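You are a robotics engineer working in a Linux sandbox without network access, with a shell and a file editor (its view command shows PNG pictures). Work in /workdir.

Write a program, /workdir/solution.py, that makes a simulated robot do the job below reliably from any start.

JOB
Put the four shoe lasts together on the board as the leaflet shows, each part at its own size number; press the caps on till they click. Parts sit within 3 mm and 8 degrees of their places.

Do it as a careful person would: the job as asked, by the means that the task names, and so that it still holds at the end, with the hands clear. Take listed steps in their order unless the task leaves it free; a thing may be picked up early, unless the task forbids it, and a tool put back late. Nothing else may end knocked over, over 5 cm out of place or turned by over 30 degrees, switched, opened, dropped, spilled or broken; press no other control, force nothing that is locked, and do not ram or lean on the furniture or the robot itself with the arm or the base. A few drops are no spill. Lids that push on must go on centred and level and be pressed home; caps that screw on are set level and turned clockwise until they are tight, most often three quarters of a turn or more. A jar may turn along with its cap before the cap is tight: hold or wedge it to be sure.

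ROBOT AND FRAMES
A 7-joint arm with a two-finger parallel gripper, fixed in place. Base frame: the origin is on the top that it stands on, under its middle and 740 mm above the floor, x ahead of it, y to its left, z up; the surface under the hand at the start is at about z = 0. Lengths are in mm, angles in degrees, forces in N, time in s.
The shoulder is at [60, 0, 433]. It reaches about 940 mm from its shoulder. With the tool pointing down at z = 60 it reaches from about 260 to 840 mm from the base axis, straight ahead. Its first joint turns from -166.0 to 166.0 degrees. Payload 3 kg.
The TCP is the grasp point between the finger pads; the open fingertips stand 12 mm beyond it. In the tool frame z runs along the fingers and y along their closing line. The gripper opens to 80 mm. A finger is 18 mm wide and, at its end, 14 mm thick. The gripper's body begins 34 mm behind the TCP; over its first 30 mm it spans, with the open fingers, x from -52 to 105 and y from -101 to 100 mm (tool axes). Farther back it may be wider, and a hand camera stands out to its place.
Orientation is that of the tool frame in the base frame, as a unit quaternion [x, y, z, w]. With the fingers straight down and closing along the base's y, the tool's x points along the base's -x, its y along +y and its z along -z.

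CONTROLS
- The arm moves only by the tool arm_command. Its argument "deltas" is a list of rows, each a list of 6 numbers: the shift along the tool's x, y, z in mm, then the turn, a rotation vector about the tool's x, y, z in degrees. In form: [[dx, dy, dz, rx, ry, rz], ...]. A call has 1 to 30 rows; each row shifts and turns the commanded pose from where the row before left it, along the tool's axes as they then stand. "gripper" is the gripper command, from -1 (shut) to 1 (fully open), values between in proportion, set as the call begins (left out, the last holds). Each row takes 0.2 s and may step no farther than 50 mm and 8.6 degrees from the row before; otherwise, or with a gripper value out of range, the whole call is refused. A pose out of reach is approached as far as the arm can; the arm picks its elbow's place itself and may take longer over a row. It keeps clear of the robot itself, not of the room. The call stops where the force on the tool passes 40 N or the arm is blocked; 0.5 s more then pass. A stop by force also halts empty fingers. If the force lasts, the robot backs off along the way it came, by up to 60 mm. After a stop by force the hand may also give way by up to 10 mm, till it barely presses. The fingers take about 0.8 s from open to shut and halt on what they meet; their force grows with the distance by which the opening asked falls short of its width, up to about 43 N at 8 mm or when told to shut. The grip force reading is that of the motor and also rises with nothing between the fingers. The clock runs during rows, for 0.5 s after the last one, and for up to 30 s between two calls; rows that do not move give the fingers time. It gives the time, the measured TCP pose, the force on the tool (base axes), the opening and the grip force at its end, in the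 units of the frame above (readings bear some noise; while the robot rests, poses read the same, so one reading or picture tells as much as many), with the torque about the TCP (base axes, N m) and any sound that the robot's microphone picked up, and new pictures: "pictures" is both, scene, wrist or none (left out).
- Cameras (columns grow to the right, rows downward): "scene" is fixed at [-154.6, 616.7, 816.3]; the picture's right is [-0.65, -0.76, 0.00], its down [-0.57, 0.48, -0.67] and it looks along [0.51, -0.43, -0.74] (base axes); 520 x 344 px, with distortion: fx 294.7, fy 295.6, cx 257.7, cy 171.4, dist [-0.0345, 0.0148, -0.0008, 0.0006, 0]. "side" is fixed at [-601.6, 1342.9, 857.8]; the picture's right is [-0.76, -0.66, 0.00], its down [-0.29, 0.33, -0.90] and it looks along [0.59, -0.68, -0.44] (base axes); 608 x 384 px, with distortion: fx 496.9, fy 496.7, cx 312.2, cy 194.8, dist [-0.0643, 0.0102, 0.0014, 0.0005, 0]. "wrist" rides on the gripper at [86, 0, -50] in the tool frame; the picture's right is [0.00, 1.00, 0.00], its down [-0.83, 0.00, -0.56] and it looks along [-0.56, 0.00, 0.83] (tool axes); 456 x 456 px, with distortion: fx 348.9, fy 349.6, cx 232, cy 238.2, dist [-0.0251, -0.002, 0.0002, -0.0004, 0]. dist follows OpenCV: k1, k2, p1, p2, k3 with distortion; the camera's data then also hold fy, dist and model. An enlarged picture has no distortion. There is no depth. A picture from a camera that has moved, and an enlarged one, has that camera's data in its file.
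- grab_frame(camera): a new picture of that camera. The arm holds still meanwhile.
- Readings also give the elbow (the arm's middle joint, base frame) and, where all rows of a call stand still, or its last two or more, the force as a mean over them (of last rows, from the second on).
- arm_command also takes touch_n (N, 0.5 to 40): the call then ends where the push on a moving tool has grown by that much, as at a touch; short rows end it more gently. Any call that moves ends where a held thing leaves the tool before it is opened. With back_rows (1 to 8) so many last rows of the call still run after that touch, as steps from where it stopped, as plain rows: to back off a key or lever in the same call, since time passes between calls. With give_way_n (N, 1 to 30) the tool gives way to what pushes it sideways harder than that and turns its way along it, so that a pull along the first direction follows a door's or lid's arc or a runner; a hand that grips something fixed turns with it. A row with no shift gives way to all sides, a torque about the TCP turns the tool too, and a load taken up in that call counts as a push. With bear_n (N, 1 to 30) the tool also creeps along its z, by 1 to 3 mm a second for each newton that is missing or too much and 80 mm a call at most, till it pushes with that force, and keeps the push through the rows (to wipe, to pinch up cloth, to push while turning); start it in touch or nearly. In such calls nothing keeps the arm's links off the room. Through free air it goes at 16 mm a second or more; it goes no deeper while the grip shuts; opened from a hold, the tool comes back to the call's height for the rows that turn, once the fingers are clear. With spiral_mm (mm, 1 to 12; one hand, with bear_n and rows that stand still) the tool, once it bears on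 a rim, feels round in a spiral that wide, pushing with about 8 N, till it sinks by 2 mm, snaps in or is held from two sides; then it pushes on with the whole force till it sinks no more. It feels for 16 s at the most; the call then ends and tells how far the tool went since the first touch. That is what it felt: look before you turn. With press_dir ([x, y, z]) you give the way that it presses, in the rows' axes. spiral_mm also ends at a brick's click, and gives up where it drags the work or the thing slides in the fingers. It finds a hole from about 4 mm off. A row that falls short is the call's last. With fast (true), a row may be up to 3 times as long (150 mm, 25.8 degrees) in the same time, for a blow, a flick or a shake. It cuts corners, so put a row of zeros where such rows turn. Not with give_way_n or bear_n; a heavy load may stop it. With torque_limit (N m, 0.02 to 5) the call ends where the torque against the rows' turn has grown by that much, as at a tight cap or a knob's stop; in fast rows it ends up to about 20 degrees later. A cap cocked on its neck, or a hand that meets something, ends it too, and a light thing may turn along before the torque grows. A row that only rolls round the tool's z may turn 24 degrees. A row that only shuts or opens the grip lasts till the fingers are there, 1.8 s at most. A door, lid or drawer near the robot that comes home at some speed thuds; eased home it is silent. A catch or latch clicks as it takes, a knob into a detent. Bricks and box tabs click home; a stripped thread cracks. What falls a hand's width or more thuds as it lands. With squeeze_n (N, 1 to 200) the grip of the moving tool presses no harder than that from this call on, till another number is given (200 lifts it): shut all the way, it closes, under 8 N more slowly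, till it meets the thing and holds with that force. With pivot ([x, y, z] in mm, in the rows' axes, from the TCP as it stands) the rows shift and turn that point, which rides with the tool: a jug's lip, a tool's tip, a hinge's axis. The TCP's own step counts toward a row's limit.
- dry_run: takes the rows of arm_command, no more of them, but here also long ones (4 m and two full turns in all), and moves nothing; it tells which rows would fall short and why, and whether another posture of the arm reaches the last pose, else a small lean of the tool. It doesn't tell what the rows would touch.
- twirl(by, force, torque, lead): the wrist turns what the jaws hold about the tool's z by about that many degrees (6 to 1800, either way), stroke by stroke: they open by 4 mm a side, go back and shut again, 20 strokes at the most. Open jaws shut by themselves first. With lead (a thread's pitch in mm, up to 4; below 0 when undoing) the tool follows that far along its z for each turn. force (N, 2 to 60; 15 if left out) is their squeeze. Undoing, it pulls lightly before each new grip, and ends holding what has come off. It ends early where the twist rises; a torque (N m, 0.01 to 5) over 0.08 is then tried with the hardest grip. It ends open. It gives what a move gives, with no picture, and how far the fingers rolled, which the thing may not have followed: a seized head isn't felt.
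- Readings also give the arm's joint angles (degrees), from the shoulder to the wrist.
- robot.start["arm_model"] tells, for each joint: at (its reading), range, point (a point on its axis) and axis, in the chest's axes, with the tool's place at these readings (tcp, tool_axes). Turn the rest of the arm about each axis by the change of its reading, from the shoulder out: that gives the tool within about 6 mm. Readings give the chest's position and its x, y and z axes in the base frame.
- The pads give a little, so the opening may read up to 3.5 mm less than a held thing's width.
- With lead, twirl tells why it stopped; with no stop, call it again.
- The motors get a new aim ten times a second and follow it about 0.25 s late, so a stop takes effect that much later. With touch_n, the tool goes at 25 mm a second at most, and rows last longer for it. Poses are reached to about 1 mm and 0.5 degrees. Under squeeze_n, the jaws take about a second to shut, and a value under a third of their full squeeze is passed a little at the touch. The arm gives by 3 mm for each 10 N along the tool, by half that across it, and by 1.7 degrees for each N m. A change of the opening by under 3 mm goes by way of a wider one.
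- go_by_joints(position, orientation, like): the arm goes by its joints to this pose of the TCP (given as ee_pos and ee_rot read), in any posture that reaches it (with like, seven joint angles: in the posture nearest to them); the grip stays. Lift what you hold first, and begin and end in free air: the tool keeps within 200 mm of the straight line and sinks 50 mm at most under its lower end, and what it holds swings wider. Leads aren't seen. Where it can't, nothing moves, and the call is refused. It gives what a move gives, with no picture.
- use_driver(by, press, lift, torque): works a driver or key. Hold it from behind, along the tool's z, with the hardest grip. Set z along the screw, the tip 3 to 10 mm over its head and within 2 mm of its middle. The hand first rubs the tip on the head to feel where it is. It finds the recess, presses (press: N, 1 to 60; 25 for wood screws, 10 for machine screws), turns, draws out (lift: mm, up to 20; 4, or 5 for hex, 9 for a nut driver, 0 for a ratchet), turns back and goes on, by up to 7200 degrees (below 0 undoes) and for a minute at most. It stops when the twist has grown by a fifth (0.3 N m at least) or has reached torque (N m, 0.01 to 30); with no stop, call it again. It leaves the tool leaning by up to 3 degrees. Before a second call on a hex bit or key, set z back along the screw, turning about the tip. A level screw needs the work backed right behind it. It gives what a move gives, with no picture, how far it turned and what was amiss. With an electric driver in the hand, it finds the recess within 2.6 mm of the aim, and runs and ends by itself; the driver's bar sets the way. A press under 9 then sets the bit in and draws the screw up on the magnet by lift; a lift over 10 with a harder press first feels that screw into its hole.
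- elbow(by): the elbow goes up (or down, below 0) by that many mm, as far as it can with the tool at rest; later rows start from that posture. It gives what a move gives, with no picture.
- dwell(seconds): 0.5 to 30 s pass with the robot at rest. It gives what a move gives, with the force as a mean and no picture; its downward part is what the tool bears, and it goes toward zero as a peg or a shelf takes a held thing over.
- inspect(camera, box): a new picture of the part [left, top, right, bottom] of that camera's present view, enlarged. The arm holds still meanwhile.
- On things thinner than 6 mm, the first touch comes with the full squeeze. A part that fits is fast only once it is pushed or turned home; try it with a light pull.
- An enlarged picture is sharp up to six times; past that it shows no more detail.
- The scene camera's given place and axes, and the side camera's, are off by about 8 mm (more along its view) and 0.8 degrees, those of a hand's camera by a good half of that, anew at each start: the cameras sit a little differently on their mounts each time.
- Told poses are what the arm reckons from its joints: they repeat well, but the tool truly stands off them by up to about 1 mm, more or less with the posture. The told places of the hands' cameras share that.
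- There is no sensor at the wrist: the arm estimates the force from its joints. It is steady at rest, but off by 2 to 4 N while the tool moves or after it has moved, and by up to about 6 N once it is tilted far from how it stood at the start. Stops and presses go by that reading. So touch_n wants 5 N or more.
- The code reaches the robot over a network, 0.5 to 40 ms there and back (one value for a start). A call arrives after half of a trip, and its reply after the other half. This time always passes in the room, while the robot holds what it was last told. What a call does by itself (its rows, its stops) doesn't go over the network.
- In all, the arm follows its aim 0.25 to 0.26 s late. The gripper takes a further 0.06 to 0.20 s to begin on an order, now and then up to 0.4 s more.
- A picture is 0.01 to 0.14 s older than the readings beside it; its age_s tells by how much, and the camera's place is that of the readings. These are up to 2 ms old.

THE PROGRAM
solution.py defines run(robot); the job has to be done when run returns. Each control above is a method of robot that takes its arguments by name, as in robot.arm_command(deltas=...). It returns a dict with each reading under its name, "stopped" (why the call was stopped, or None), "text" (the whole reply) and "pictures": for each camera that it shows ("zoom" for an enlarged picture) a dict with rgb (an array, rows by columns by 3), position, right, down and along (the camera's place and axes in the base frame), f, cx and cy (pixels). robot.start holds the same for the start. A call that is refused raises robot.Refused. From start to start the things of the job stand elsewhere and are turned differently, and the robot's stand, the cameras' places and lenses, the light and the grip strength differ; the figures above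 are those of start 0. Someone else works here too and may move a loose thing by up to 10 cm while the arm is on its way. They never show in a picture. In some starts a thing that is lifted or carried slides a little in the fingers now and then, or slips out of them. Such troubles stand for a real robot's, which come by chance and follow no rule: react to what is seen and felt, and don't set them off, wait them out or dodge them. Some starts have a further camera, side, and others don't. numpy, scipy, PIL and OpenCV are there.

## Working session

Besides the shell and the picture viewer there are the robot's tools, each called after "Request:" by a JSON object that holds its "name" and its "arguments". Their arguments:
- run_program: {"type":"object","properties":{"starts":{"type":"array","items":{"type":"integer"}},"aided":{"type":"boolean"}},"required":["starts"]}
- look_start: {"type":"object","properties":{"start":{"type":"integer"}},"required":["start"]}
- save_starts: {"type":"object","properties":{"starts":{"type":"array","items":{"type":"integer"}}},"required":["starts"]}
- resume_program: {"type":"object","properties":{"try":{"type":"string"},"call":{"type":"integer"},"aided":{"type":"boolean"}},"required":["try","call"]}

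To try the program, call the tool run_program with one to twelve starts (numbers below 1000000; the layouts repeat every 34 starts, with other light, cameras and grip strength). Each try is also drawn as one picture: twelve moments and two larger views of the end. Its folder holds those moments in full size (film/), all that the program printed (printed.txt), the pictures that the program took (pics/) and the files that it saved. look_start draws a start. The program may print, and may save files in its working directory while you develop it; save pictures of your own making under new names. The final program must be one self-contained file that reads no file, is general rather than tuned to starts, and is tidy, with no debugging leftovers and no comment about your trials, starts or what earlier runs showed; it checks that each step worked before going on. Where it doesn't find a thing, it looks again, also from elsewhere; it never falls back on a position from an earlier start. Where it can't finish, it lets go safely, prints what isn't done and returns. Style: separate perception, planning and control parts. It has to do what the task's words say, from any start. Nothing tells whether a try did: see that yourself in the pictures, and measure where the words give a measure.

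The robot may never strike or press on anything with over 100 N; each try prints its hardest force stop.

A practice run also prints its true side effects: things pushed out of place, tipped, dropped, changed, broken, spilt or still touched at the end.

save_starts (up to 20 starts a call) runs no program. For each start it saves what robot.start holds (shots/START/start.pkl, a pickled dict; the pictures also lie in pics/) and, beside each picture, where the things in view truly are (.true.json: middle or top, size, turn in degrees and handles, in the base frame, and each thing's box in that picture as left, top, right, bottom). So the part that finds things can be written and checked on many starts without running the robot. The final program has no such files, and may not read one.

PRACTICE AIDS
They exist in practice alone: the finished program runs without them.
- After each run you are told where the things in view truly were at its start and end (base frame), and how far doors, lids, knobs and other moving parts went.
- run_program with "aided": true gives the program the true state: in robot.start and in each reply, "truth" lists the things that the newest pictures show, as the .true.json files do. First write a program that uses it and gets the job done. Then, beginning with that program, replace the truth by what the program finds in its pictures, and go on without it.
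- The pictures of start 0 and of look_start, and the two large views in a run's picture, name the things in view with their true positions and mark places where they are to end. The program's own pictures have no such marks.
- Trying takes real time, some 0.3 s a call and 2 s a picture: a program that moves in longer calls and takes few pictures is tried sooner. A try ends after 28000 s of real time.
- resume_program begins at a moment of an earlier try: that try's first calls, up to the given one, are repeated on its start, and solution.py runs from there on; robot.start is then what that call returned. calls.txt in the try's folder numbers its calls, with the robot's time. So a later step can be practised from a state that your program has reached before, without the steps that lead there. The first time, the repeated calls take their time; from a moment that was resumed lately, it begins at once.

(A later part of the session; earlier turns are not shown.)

```bash
cd /workdir && grep -v '^  \[' runs/018_start22/log.txt | sed -n '/take forepart 21/,$p' | grep -v -E 'relax|DRY' | cut -c1-170 | sed -n 1,100p; grep -h '^ entry' runs/018*/log.txt | cut -c1-60 | awk '{gsub(/[\[\]]/," "); printf "%s,%s,%s p%s | ", $2,$3,$4,$6}' | fold -w 200
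```

```text
take forepart 21 [276.53 279.71  -0.  ] tilt 0.00 cost 0.00 lean 0.00 t 357.70
 hover [ 1.02 -1.33  0.   -0.   -0.    0.27] 0.96 0.92 [ 16.5  21.1  24.8 154.1 -52.6  10.9  22.4]
 at grasp [ 0.22  1.06 -0.   -0.   -0.   -0.33] 0.82 0.43 [-0.36 -1.1   0.53  0.09 -0.02  0.15]
 width 45.20 46.38 44.40
 STOP [284.7, 297.6, 136.7] [0.4, 0.8, 1.2] 0.00 stopped in row 5: the held thing left the tool; the commanded pose is 
TROUBLE forepart 21: the arm stopped: stopped in row 5: the held thing left the tool; the commanded pose is now the measured one
search forepart 21 [284.7 297.6   0. ] False [293.15 277.96  25.  ]
 identify forepart 21 [0.94 0.57 0.38 0.36] 1.25 [272.76 253.22  -1.45]
take forepart 25 [191.17 463.22  -0.  ] tilt 0.00 cost 0.00 lean 0.00 t 392.60
 hover [ 1.75  2.29 -0.   -0.    0.   -0.44] 0.96 0.93 [ 61.3  28.   10.4 134.2 -15.3  18.8  15.3]
 at grasp [ 0.61  0.37  0.   -0.    0.   -0.1 ] 0.97 0.40 [-0.51  0.04 -0.53 -0.02  0.15 -0.12]
 width 49.90 51.34 43.70
 STOP [197.8, 486.0, 138.7] [0.1, 1.0, 0.2] 0.00 stopped in row 5: the held thing left the tool; the commanded pose is 
TROUBLE forepart 25: the arm stopped: stopped in row 5: the held thing left the tool; the commanded pose is now the measured one
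search forepart 25 [197.8 486.    0. ] False [203.06 499.92  25.  ]
 identify forepart 25 [0.46 0.6  0.96 0.58] 0.16 [187.56 464.47  -0.88]
take forepart 27 [ 426.01 -232.17   -0.  ] tilt 0.00 cost 0.00 lean 0.00 t 427.50
 hover [-1.16 -0.43 -0.    0.    0.   -0.27] 0.95 0.94 [ -57.2   20.2   16.7  150.5  -29.    11.4 -194.5]
 at grasp [ 0.24  0.07 -0.   -0.   -0.    0.14] 0.99 0.39 [ 0.28  0.48 -0.29 -0.33  0.14  0.16]
 width 52.60 53.81 44.10
 in hand [ 0.19  1.16 -0.04 -0.06 -0.53 -0.74] 0.94 0.38 52.60
 in hand [ 0.04  0.06 -0.05 -0.1  -0.27 -0.02] 0.95 0.37 52.60
  follow heel 27 [ 1.02  1.69  0.   -0.    0.   -0.12] 0.98 0.49
 in hand [-0.05 -0.03  0.05 -0.05  0.07  0.04] 0.98 0.33 52.60
 entry [ 0.73  0.13 -7.63 -0.1  -0.12 -0.15] [-0.4, 1.1, -1.1] askew [-0.    0.59  0.    0.   -0.    0.77]
 in hand [ 1.81  0.21 -0.05  0.11 -7.27 -0.13] 0.81 0.15 52.60
 STOP [335.6, -108.4, 45.3] [2.5, -0.6, 4.1] 52.30 stopped in row 2: the force on the tool changed by as much as was aske
 down [-0.43  0.45  2.04  0.23 -3.52  0.07] [2.5, -0.6, 4.1]
 STOP [334.8, -108.0, 45.5] [0.0, 2.0, 5.0] 52.30 stopped in row 2: the force on the tool changed by as much as was aske
 down [-1.45 -0.15  3.83 -0.13  0.15  0.1 ] [0.0, 2.0, 5.0]
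  follow heel 27 [-0.32 -0.55 -0.    0.    0.   -0.32] 0.98 0.36
  follow forepart 27 [-0.09  0.04 -0.    0.    0.    0.89] 0.91 0.72
 confirm forepart 27 True [ 0.23  0.35 -0.    0.    0.    0.89] 1.21
take forepart 21 [271.82 252.95  -0.  ] tilt 0.00 cost 2.00 lean 0.00 t 456.10
 hover [ 0.55 -0.26  0.    0.    0.    0.41] 0.98 0.92 [ 71.2  16.3 -11.4 160.1  38.5   4.9 -29.3]
 at grasp [ 0.16 -0.07 -0.   -0.    0.    0.31] 0.89 0.90 [-0.13 -0.11 -0.25  0.09  0.13 -0.17]
 width 42.50 44.57 42.90
 in hand [-0.23  0.76 -0.11  0.05  1.15 -0.42] 0.82 0.72 42.10
 in hand [-0.13  0.01 -0.04 -0.08  0.51 -0.02] 0.83 0.69 42.10
  follow heel 21 [ 0.95  1.33 -0.    0.    0.   -1.09] 0.94 0.56
 in hand [-4.71 -0.24  5.2  -0.12 13.37  0.16] 0.90 0.53 41.30
 entry [-4.64 -0.1  -1.48 -0.   13.36  0.63] [0.1, 1.4, 3.5] askew [-0.   -0.37 -0.    0.    0.   -0.61]
 in hand [-0.46 -0.02  0.32 -0.02  0.89  0.04] 0.91 0.56 41.30
  follow heel 21 [ 0.25 -0.12 -0.   -0.    0.    0.58] 0.93 0.49
 STOP [341.1, 168.1, 89.6] [1.2, 0.1, 1.4] 41.30 stopped in row 2: the force on the tool changed by as much as was aske
 in hand [-3.64  0.1   4.98  0.11 17.48 -0.05] 0.87 0.49 41.30
TROUBLE forepart 21: it has shifted in the fingers
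 in hand [-0.54  0.09  0.18  0.21  0.6  -0.02] 0.90 0.51 41.30
 set down forepart 21 [373.69 349.81   0.  ] 142.00 tilt 0.00 lean 33.99
 STOP [366.4, 358.1, 32.5] [2.2, -0.2, 0.4] 41.30 stopped in row 2: the force on the tool changed by as much as was aske
search forepart 21 [341.33 376.62  25.5 ] False [341.68 369.61  25.  ]
 identify forepart 21 [0.97 0.56 0.46] 1.54 [373.61 351.03  -0.1 ]
take forepart 25 [187.71 462.77  -0.  ] tilt 0.00 cost 1.50 lean 15.00 t 514.50
 hover [ 1.72  0.61 -0.    0.    0.    0.02] 0.98 0.93 [ 69.5  34.5   4.1 117.4  -2.4  43.1   5.8]
 at grasp [-0.06  0.4  -0.   -0.   -0.   -0.11] 0.81 0.57 [-0.44 -0.05  0.3   0.23  0.01  0.01]
 width 50.70 51.34 44.20
 in hand [ 2.25  0.73 -3.24  0.19 -2.52 -0.26] 0.90 0.45 49.50
 in hand [-0.1   0.1   0.03  0.12  0.72  0.11] 0.91 0.48 49.50
  follow heel 25 [ 0.37  1.94 -0.   -0.    0.    0.15] 0.98 0.68
 in hand [-0.09  0.04  0.1   0.11  0.56  0.15] 0.88 0.47 49.50
 entry [-0.27 -0.01 -6.87  0.16  0.36  0.3 ] [-0.7, 1.2, 0.0] askew [-0.    0.53  0.    0.   -0.    0.74]
 in hand [-0.49  0.07  0.22  0.16  1.08  0.13] 0.80 0.30 49.50
 STOP [335.3, -16.4, 44.9] [0.5, 0.4, 0.0] 49.50 stopped in row 2: the force on the tool changed by as much as was aske
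 down [-1.01 -0.02 -0.34 -0.    0.01 -0.  ] [0.5, 0.4, 0.0]
  follow heel 25 [ 0.1  -0.99  0.    0.   -0.   -0.64] 0.95 0.46
  follow forepart 25 [-0.58 -0.43 -0.    0.   -0.    0.88] 0.97 0.73
 confirm forepart 25 True [-0.68  0.11 -0.    0.   -0.    0.88] 1.11
take forepart 21 [374.   351.44  -0.  ] tilt 0.00 cost 1.50 lean 15.00 t 549.10
 hover [-0.52  0.11 -0.    0.   -0.    0.18] 0.98 0.92 [ 88.8  29.8 -28.8 139.8  -3.4  16.3 -77.4]
 at grasp [ 0.55  0.3  -0.   -0.   -0.    0.01] 0.98 0.59 [ 0.2  -0.29 -0.26  0.32 -0.15  0.19]
 width 45.20 46.38 43.80
 in hand [-0.18  1.16  0.7   0.34  0.67 -0.39] 0.95 0.48 45.20
 in hand [ 0.03  0.13 -0.29  0.17 -0.02  0.18] 0.97 0.50 45.20
  follow heel 21 [-1.28 -0.08 -0.    0.    0.    0.4 ] 0.96 0.74
 in hand [-0.04 -0.01  0.16  0.07  0.34  0.1 ] 0.94 0.48 45.20
 entry [-0.29 -0.02 -7.38 -0.1   0.2  -0.27] [0.6, 0.7, -0.8] askew [-0.    0.22 -0.    0.    0.    0.37]
 STOP [338.5, 169.1, 59.6] [-1.0, 0.2, -0.2] 45.20  [270.0, -80.0]
chest position: [-0.1, 0.0, 433.2]
chest axes: [[1.0, 
 in hand [-0.1  -0.01 -0.04  0.03  0.1   0.03] 0.88 0.42 45.20
 STOP [339.6, 169.7, 54.7] [-1.6, 0.6, 1.5] 45.20  [270.0, -80.0]
chest position: [-0.1, 0.0, 433.2]
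chest axes: [[1.0, 
 down [-1.53 -1.2  14.68  0.17 -0.02 -0.  ] [-1.6, 0.6, 1.5]
 STOP [338.7, 169.2, 51.1] [-1.1, 1.1, 0.4] 45.20  [270.0, -80.0]
chest position: [-0.1, 0.0, 433.2]
chest axes: [[1.0, 
 down [-0.58 -0.79 11.03  0.07 -0.13  0.12] [-1.1, 1.1, 0.4]
  follow heel 21 [ 0.59 -0.21  0.    0.   -0.    0.33] 0.99 0.75
  follow forepart 21 [ 0.21 -0.23 -0.   -0.    0.   -0.78] 0.98 0.73
 confirm forepart 21 True [-0.38  0.17 -0.   -0.    0.   -0.78] 0.57
take forepart 23 [ 606.22 -277.99   -0.  ] tilt 0.00 cost 7.81 lean 24.81 t 582.40
 hover [ 0.75  2.23  0.   -0.   -0.    0.77] 0.98 0.85 [ 10.9  66.  -58.7 100.7  85.8  76.5 -17.9]
 at grasp [ 0.06  0.42  0.   -0.    0.   -0.53] 0.78 0.52 [ 0.43 -0.82  0.15 -0.03 -0.18 -0.18]
 width 46.00 47.52 43.80
 in hand [ 1.51  1.6  -3.35  0.19  9.23  3.23] 0.54 0.31 43.30
 SWING [ 11.5  65.3 -59.5 100.8  84.8  76.9 -17.8] [ -2.94  54.18 -39.71 105.79  56.58  62.03  -0.03] [ -4.5  53.2 -37.9 105.8  54.9  60.9   0.6] the held thing left the 
TROUBLE forepart 23: the arm stopped: the held thing left the tool; the commanded pose is now the measured one
search forepart 23 [ 504.4 -329.6    0. ] False [ 581.18 -332.77   25.  ]
 identify forepart 23 [0.96] 0.28 [ 559.   -310.29   -0.86]
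-0.15,1.31,-6.95 p-0.35 | 0.73,0.21,-7.43 p0.47 | -0.03,0.39,-7.64 p0.09 | 0.44,-0.27,-7.79 p0.04 | -0.08,0.37,-7.38 p0.37 | 0.05,0.2,-7.47 p0.18 | 0.49,0.44,-6.92 p0.19 | 0.47,-0.31,-7.1 p0.02 | 0.45
,-0.04,-7.77 p-0.06 | 0.73,0.13,-7.63 p-0.12 | -4.64,-0.1,-1.48 p13.36 | -0.27,-0.01,-6.87 p0.36 | -0.29,-0.02,-7.38 p0.2 | 0.32,-0.2,-6.98 p-0.12 | 0.24,0.3,-7.87 p0.15 | 0.07,0.74,-7.69 p0. | -0.81,
-0.09,-1.51 p6.31 | 1.28,-0.58,-7.87 p0.21 | -0.13,0.41,-7.66 p-0.13 | 0.5,0.05,-7.69 p0.24 | 1.87,0.05,-11.72 p-2.38 | 0.86,-0.19,-7.57 p-0.23 | -0.98,-0.65,-3.46 p2.69 | 0.49,0.42,-4.44 p1.72 | 0.71
,1.31,-4.36 p0.39 | -0.47,-0.43,-3.5 p0.67 | -1.56,0.28,-3.21 p0.71 | 1.82,0.27,-7.74 p0.44 | -0.38,0.36,-7.57 p-0.45 | 0.05,0.21,-6.8 p-0.2 | 0.59,0.1,-7.32 p0.12 | -0.11,0.34,-8.07 p-0.03 | 
```

```bash
cd /workdir && wc -l dev/m*.py && cat dev/build.sh && ls runs | tail -20
```

```text
   314 dev/m0_head.py
   668 dev/m1_perc.py
   429 dev/m2_plan.py
   507 dev/m3_ctrl.py
    34 dev/m4_dev.py
    12 dev/mont.py
  1964 total
cd /workdir; cat dev/m0_head.py dev/m1_perc.py dev/m2_plan.py dev/m3_ctrl.py dev/m4_dev.py > dev/sol.py
if [ "$1" = final ]; then cat dev/m0_head.py dev/m1_perc.py dev/m2_plan.py dev/m3_ctrl.py | grep -v '#DEV$' > solution.py; else cp dev/sol.py solution.py; fi
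python -c "import sys; sys.path.insert(0,'dev'); import sol"
014_start20
014_start3
014_start6
014_start9
015_start6
016_start1
016_start12
016_start20
016_start27
016_start3
016_start4
017_start1
017_start12
017_start4
018_start18
018_start2
018_start22
018_start27
018_start29
018_start7
```

```bash
cd /workdir && cat dev/m0_head.py
```

```text
"""Put four shoe lasts together on their board: heels on the pegs, foreparts down the dovetails, caps on the pins.

The file has four parts: geometry, perception, planning and control.
Lengths are in mm, angles in degrees, and poses are 4 x 4 matrices in the base frame unless named otherwise.
"""
import heapq
import itertools
from contextlib import suppress
from dataclasses import dataclass, field
from functools import lru_cache

import cv2
import numpy as np
from scipy import ndimage
from scipy.interpolate import PchipInterpolator
from scipy.optimize import least_squares, linear_sum_assignment
from scipy.spatial import ConvexHull, KDTree
from scipy.spatial.transform import Rotation

# ======================================================================================================================
# Geometry
#
# The frame of a last lies in its sole, in the middle of the joint, with x toward the toe. The board's frame is that of
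# a last in the middle of the board. The frame of a cap lies in the middle of its open end.
# ======================================================================================================================

HEEL, FOREPART, CAP, SEAT = "heel", "forepart", "cap", "seat"
SIZES = (21, 23, 25, 27)
LANE_Y = {21: -138.0, 23: -46.0, 25: 46.0, 27: 138.0}
BOARD_TOP = 14.0
BOARD_BOX = np.array([[-87.0, -189.0, -BOARD_TOP], [147.0, 189.0, 0.0]])
PEG_BOX = np.array([[-8.0, -4.0, 0.0], [8.0, 4.0, 20.0]])
LABEL_BOX = np.array([[115.0, -25.0, 0.0], [142.0, 25.0, 0.0]])
BOLT_BOX, BOLTS = np.array([[-6.0, -6.0, 0.0], [6.0, 6.0, 4.0]]), [(x, y) for x in (-75, 135) for y in (-177, 177)]
TENON_BOX = np.array([[-9.0, -7.0, 4.0], [0.0, 7.0, 42.0]])
SLOT_BOX = np.array([[-9.5, -8.0, -1.0], [0.5, 8.0, 65.0]])
CAP_RADIUS, CAP_HEIGHT, SEAT_RADIUS, PIN_HEIGHT = 10.0, 11.0, 7.0, 5.0
PIN_BOX = np.array([[-SEAT_RADIUS, -SEAT_RADIUS, -3.0], [SEAT_RADIUS, SEAT_RADIUS, PIN_HEIGHT]])
LEAFLET_WIDTH, LEAFLET_HEIGHT, LEAFLET_LEAN, LEAFLET_DEPTH = 420.0, 265.0, 150.0, 193.0
SHOULDER = np.array([60.0, 0.0, 433.0])
UPPER_ARM, FOREARM, ELBOW_OFFSET, WRIST_OFFSET, HAND_LENGTH = 316.0, 384.0, 82.5, 88.0, 207.0
JOINT_RANGE = np.array([[-164, 164], [-99, 99], [-164, 164], [6, 174], [-164, 164], [-33, 179], [-209, 119]], float)
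STAND_BOX = np.array([[-200.0, -135.0, 70.0], [140.0, 215.0, 100.0]])
POST_BOX = np.array([[-190.0, 145.0, 100.0], [-140.0, 195.0, 800.0]])
TRUNK_BOX = np.array([[0.0, -60.0, 100.0], [120.0, 60.0, 480.0]])

# The profile of the smallest last from heel (0) to toe (1). Each section is the upper half of a superellipse.
JOINT = 0.4
PROFILE = np.array([
    # along, width, middle, top, sole, exponent
    [0.00, 0.100, 0.00, 31.3, 0.00, 2.60],
    [0.01, 0.243, 0.00, 40.7, 0.00, 2.60],
    [0.03, 0.421, 0.00, 48.1, 0.00, 2.60],
    [0.06, 0.559, 0.00, 52.8, 0.00, 2.60],
    [0.10, 0.654, 0.00, 54.6, 0.00, 2.60],
    [0.15, 0.722, 0.00, 54.9, 0.00, 2.60],
    [0.20, 0.752, 0.00, 54.6, 0.00, 2.60],
    [0.25, 0.766, 0.00, 54.3, 0.00, 2.62],
    [0.30, 0.774, 0.00, 53.6, 0.00, 2.66],
    [0.35, 0.782, 0.00, 52.5, 0.00, 2.75],
    [0.40, 0.797, 0.00, 51.0, 0.00, 2.87],
    [0.45, 0.829, 0.00, 47.5, 0.00, 3.00],
    [0.50, 0.871, 0.00, 41.6, 0.00, 3.12],
    [0.55, 0.914, -0.07, 36.4, 0.00, 3.20],
    [0.60, 0.949, -0.30, 32.1, 0.00, 3.20],
    [0.65, 0.979, -0.66, 28.1, 0.00, 3.20],
    [0.70, 0.991, -1.10, 25.1, 0.00, 3.20],
    [0.75, 0.978, -1.75, 22.7, 0.00, 3.20],
    [0.80, 0.939, -2.50, 20.9, 0.00, 3.20],
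    [0.85, 0.877, -3.38, 19.5, 0.20, 3.20],
    [0.90, 0.762, -4.30, 18.1, 1.56, 3.20],
    [0.94, 0.616, -5.28, 16.5, 3.62, 3.20],
    [0.97, 0.454, -6.10, 14.7, 5.19, 3.20],
    [0.99, 0.266, -6.60, 11.5, 6.38, 3.20],
    [1.00, 0.100, -6.80, 9.0, 8.00, 3.20]])


def pose(position=(0.0, 0.0, 0.0), rotation=None):
    matrix = np.eye(4)
    matrix[:3, 3] = position
    if rotation is not None:
        matrix[:3, :3] = rotation
    return matrix


def shift(x=0.0, y=0.0, z=0.0):
    return pose((x, y, z))


def turn(x=0.0, y=0.0, z=0.0):
    """The pose that turns by this rotation vector."""
    return pose(rotation=Rotation.from_rotvec([x, y, z], degrees=True).as_matrix())


def inverse(frame):
    return pose(-frame[:3, :3].T @ frame[:3, 3], frame[:3, :3].T)


def carry(frame, points):
    """Points given in a frame, as seen from outside it."""
    return np.asarray(points, float) @ frame[:3, :3].T + frame[:3, 3]


def difference(first, second):
    """Shift and rotation vector that lead from the first pose to the second, in the first one's axes."""
    step = inverse(first) @ second
    return np.r_[step[:3, 3], Rotation.from_matrix(step[:3, :3]).as_rotvec(degrees=True)]


def stepped(frame, step):
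    return frame @ shift(*step[:3]) @ turn(*step[3:])


def heading(vector):
    return np.degrees(np.arctan2(vector[1], vector[0]))


def tilt_of(frame):
    return np.degrees(np.arccos(np.clip(frame[2, 2], -1, 1)))


def levelling(down):
    """The shortest turn that brings this direction straight down."""
    axis = np.cross(down, [0, 0, -1.0])
    return turn(*unit(axis + [1e-9, 0, 0]) * np.degrees(np.arctan2(np.linalg.norm(axis), -down[2])))


def wrapped(angle):
    return (angle + 180.0) % 360.0 - 180.0


def unit(vectors):
    return vectors / (np.linalg.norm(vectors, axis=-1, keepdims=True) + 1e-12)


def circle(count):
    angle = np.linspace(0, 2 * np.pi, count, endpoint=False)
    return np.c_[np.cos(angle), np.sin(angle), 0 * angle]


def corners(box):
    return np.array(list(itertools.product(*np.transpose(box))))


def box_points(box, spacing):
    counts = np.ceil(np.ptp(box, axis=0) / spacing).astype(int) + 1
    return np.array(list(itertools.product(*(np.linspace(*ends, n) for ends, n in zip(box.T, counts)))))


def box_distance(points, box):
    """Signed distance of points from a box that is given by its lowest and highest corner."""
    outside = np.maximum(box[0] - points, points - box[1])
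    return np.linalg.norm(np.maximum(outside, 0.0), axis=-1) + np.minimum(outside.max(axis=-1), 0.0)


def last_length(size):
    return size * 20.0 / 3.0


def last_width(size):
    return 50.1 + 1.5 * (size - 21)


def joint_height(size):
    return 51.0 + 1.45 * (size - 21)


def peg_x(size):
    return -0.24 * last_length(size)


def seat_on_heel(size):
    """The disc on which the cap sits."""
    return shift(peg_x(size), 0, 55.4 + 1.5 * (size - 21))


def last_profile(size, along):
    """x, half width, middle line, top, sole and the section's exponent at these shares of a last's length."""
    width, middle, top, sole, exponent = PchipInterpolator(PROFILE[:, 0], PROFILE[:, 1:])(along).T
    rise = joint_height(size) / joint_height(21)
    return (along - JOINT) * last_length(size), width * last_width(size) / 2, middle, top * rise, sole * rise, exponent


class Shape:
    """A body lofted through convex rings, with boxes where fittings hide its surface."""

    def __init__(self, rings, fittings=()):
        self.rings, self.fittings = rings, fittings
        self.points = np.vstack([rings[::2, ::3].reshape(-1, 3), rings[-1, ::3]] + [corners(box) for box in fittings])
        self.box = np.array([self.points.min(axis=0), self.points.max(axis=0)])
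        self.centre = (rings.min(axis=(0, 1)) + rings.max(axis=(0, 1))) / 2
        ends = np.broadcast_to(rings[[0, -1]].mean(axis=1, keepdims=True), (2,) + rings.shape[1:])
        lids = [ends + share * (rings[[0, -1]] - ends) for share in (0.2, 0.5, 0.8)]
        self.skin = np.vstack([np.concatenate([rings] + lids).reshape(-1, 3)] + [corners(box) for box in fittings])
        hull = ConvexHull(np.concatenate([rings[:-1:2], rings[-1:]])[:, ::2].reshape(-1, 3))
        wedges = hull.points[hull.simplices] - self.centre
        self.hull = hull.points[hull.vertices]
        self.mass = self.centre + np.average(wedges.sum(axis=1) / 4, axis=0, weights=np.abs(np.linalg.det(wedges)))
        grid = np.concatenate([ends[:1], rings, ends[1:]])
        beside = np.roll(grid, -1, axis=1)
        faces = unit(np.cross(beside[:-1] - grid[1:], beside[1:] - grid[:-1]))
        self.edges = np.concatenate([(grid + beside)[1:-1], (grid[:-1] + grid[1:])[1:-1]]).reshape(-1, 3) / 2
        self.one_side = np.concatenate([faces[:-1], faces[1:-1]]).reshape(-1, 3)
        self.other_side = np.concatenate([faces[1:], np.roll(faces, 1, axis=1)[1:-1]]).reshape(-1, 3)

    def contour(self, eye):
        """Points where the surface turns away from the eye, and its normals there."""
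        rays = self.edges - eye
        one, other = (rays * self.one_side).sum(1), (rays * self.other_side).sum(1)
        found = one * other < 0
        share = (one[found] / (one - other)[found])[:, None]
        return self.edges[found], unit((1 - share) * self.one_side[found] + share * self.other_side[found])


@lru_cache(maxsize=None)
def shape_of(kind, size):
    if kind in (CAP, SEAT):
        radius, levels = (CAP_RADIUS, np.linspace(0, CAP_HEIGHT, 7)) if kind == CAP else (SEAT_RADIUS, (-1.0, 0.0))
        return Shape(np.array([radius * circle(48) + [0, 0, z] for z in levels]))
    if kind == HEEL:
        along = np.r_[0, 0.005, 0.01, 0.02, 0.03, 0.045, np.linspace(0.06, JOINT, 18)]
        fittings = (carry(seat_on_heel(size), PIN_BOX),)
    else:
        along = np.r_[np.linspace(JOINT, 0.94, 28), 0.955, 0.97, 0.98, 0.99, 0.995, 1]
        fittings = (TENON_BOX,)
    x, half, middle, top, sole, exponent = (column[:, None] for column in last_profile(size, along))
    angle = np.linspace(0, np.pi, 41)
    radius = (np.abs(np.cos(angle)) ** exponent + np.abs(np.sin(angle)) ** exponent) ** (-1 / exponent)
    across = np.hstack([radius * np.cos(angle), np.linspace(-1, 1, 18)[1:-1] + 0 * x])
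    up = np.hstack([radius * np.sin(angle), np.zeros(16) + 0 * x])
    return Shape(np.stack([x + 0 * up, middle + half * across, sole + (top - sole) * up], axis=-1), fittings)


@dataclass(eq=False)
class Thing:
    """A part or a cap. Its pose is None while it is missing; one that is upset may have toppled."""
    kind: str
    size: int
    pose: np.ndarray = None
    last_seen: np.ndarray = None
    upset: bool = False
    placed: bool = False
    failures: float = 0.0
    tried: list = field(default_factory=list)

    @property
    def shape(self):
        return shape_of(self.kind, self.size)

    @property
    def centre(self):
        return carry(self.pose, self.shape.centre)

    @property
    def upright(self):
        return tilt_of(self.pose) < 7

    def lose(self, upset, near=None):
        self.last_seen = self.centre if near is None else near
        self.pose, self.upset, self.placed = None, upset, False

    def __str__(self):
        return f"{self.kind} {self.size}"


def finger_boxes(opening):
    """The two fingers in the tool frame: for each the tip and the shank."""
    half = opening / 2
    left = [np.array([[-9.0, half, -8.0], [9.0, half + 14, 12.0]]),
            np.array([[-10.5, half, -34.0], [10.5, half + 25, -8.0]])]
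    return left + [np.sort(box * [1, -1, 1], axis=0) for box in left]


def arm_frames(joints):
    """Poses of the forearm's end, of the link that bears the hand, and of the tool."""
    q1, q2, q3, q4, q5, q6, q7 = joints
    elbow = shift(*SHOULDER) @ turn(z=q1) @ turn(y=q2) @ turn(z=q3) @ shift(ELBOW_OFFSET, 0, UPPER_ARM) @ turn(y=q4)
    forearm = elbow @ shift(-ELBOW_OFFSET, 0, FOREARM) @ turn(z=q5)
    wrist = forearm @ turn(y=q6) @ shift(-WRIST_OFFSET, 0, HAND_LENGTH)
    return forearm, wrist, wrist @ turn(z=q7)


def tool_of(joints):
    return arm_frames(joints)[-1]


def angle_about(axis, first, second):
    return np.arctan2((np.cross(first, second) * axis).sum(axis=-1), (first * second).sum(axis=-1))


def postures(tool):
    """Joint angles that give this pose: two rows for each angle of the last joint, with NaN where there are none."""
    q7 = np.tile(np.radians(np.arange(*JOINT_RANGE[6], 1.5)), 2)[:, None]
    branch = np.repeat([1, -1], len(q7) // 2)[:, None]
    along, inward = tool[:3, 2], np.cos(q7) * tool[:3, 0] - np.sin(q7) * tool[:3, 1]
    reach = tool[:3, 3] - HAND_LENGTH * along + WRIST_OFFSET * inward - SHOULDER
    upper, lower = np.hypot(UPPER_ARM, ELBOW_OFFSET), np.hypot(FOREARM, ELBOW_OFFSET)
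    with np.errstate(invalid="ignore"):
        q4 = np.arccos(((reach ** 2).sum(axis=1, keepdims=True) - upper ** 2 - lower ** 2) / (2 * upper * lower))
        q4 += np.arctan2(ELBOW_OFFSET, UPPER_ARM) + np.arctan2(ELBOW_OFFSET, FOREARM)
        ahead = UPPER_ARM * np.cos(q4) + ELBOW_OFFSET * np.sin(q4) + FOREARM
        aside = ELBOW_OFFSET * (np.cos(q4) - 1) - UPPER_ARM * np.sin(q4)
        down, out = reach @ along[:, None], -(reach * inward).sum(axis=1, keepdims=True)
        q6 = np.arctan2(out, down) - branch * np.arccos(ahead / np.hypot(out, down))
    forearm = np.cos(q6) * along - np.sin(q6) * inward
    normal = (reach - ahead * forearm) / aside
    hinge, upper_arm = np.cross(forearm, normal), np.cos(q4) * forearm - np.sin(q4) * normal
    forward = np.sign(np.cross(upper_arm, hinge)[:, 2])
    q1 = np.arctan2(forward * upper_arm[:, 1], forward * upper_arm[:, 0])
    q2 = forward * np.arccos(np.clip(upper_arm[:, 2], -1, 1))
    q3 = angle_about(upper_arm, np.c_[-np.sin(q1), np.cos(q1), 0 * q1], hinge)
    q5 = angle_about(forearm, hinge, np.cross(along, inward))
    middle = JOINT_RANGE.mean(axis=1)
    return middle + wrapped(np.degrees(np.c_[q1, q2, q3, q4, q5, q6, q7]) - middle)
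```

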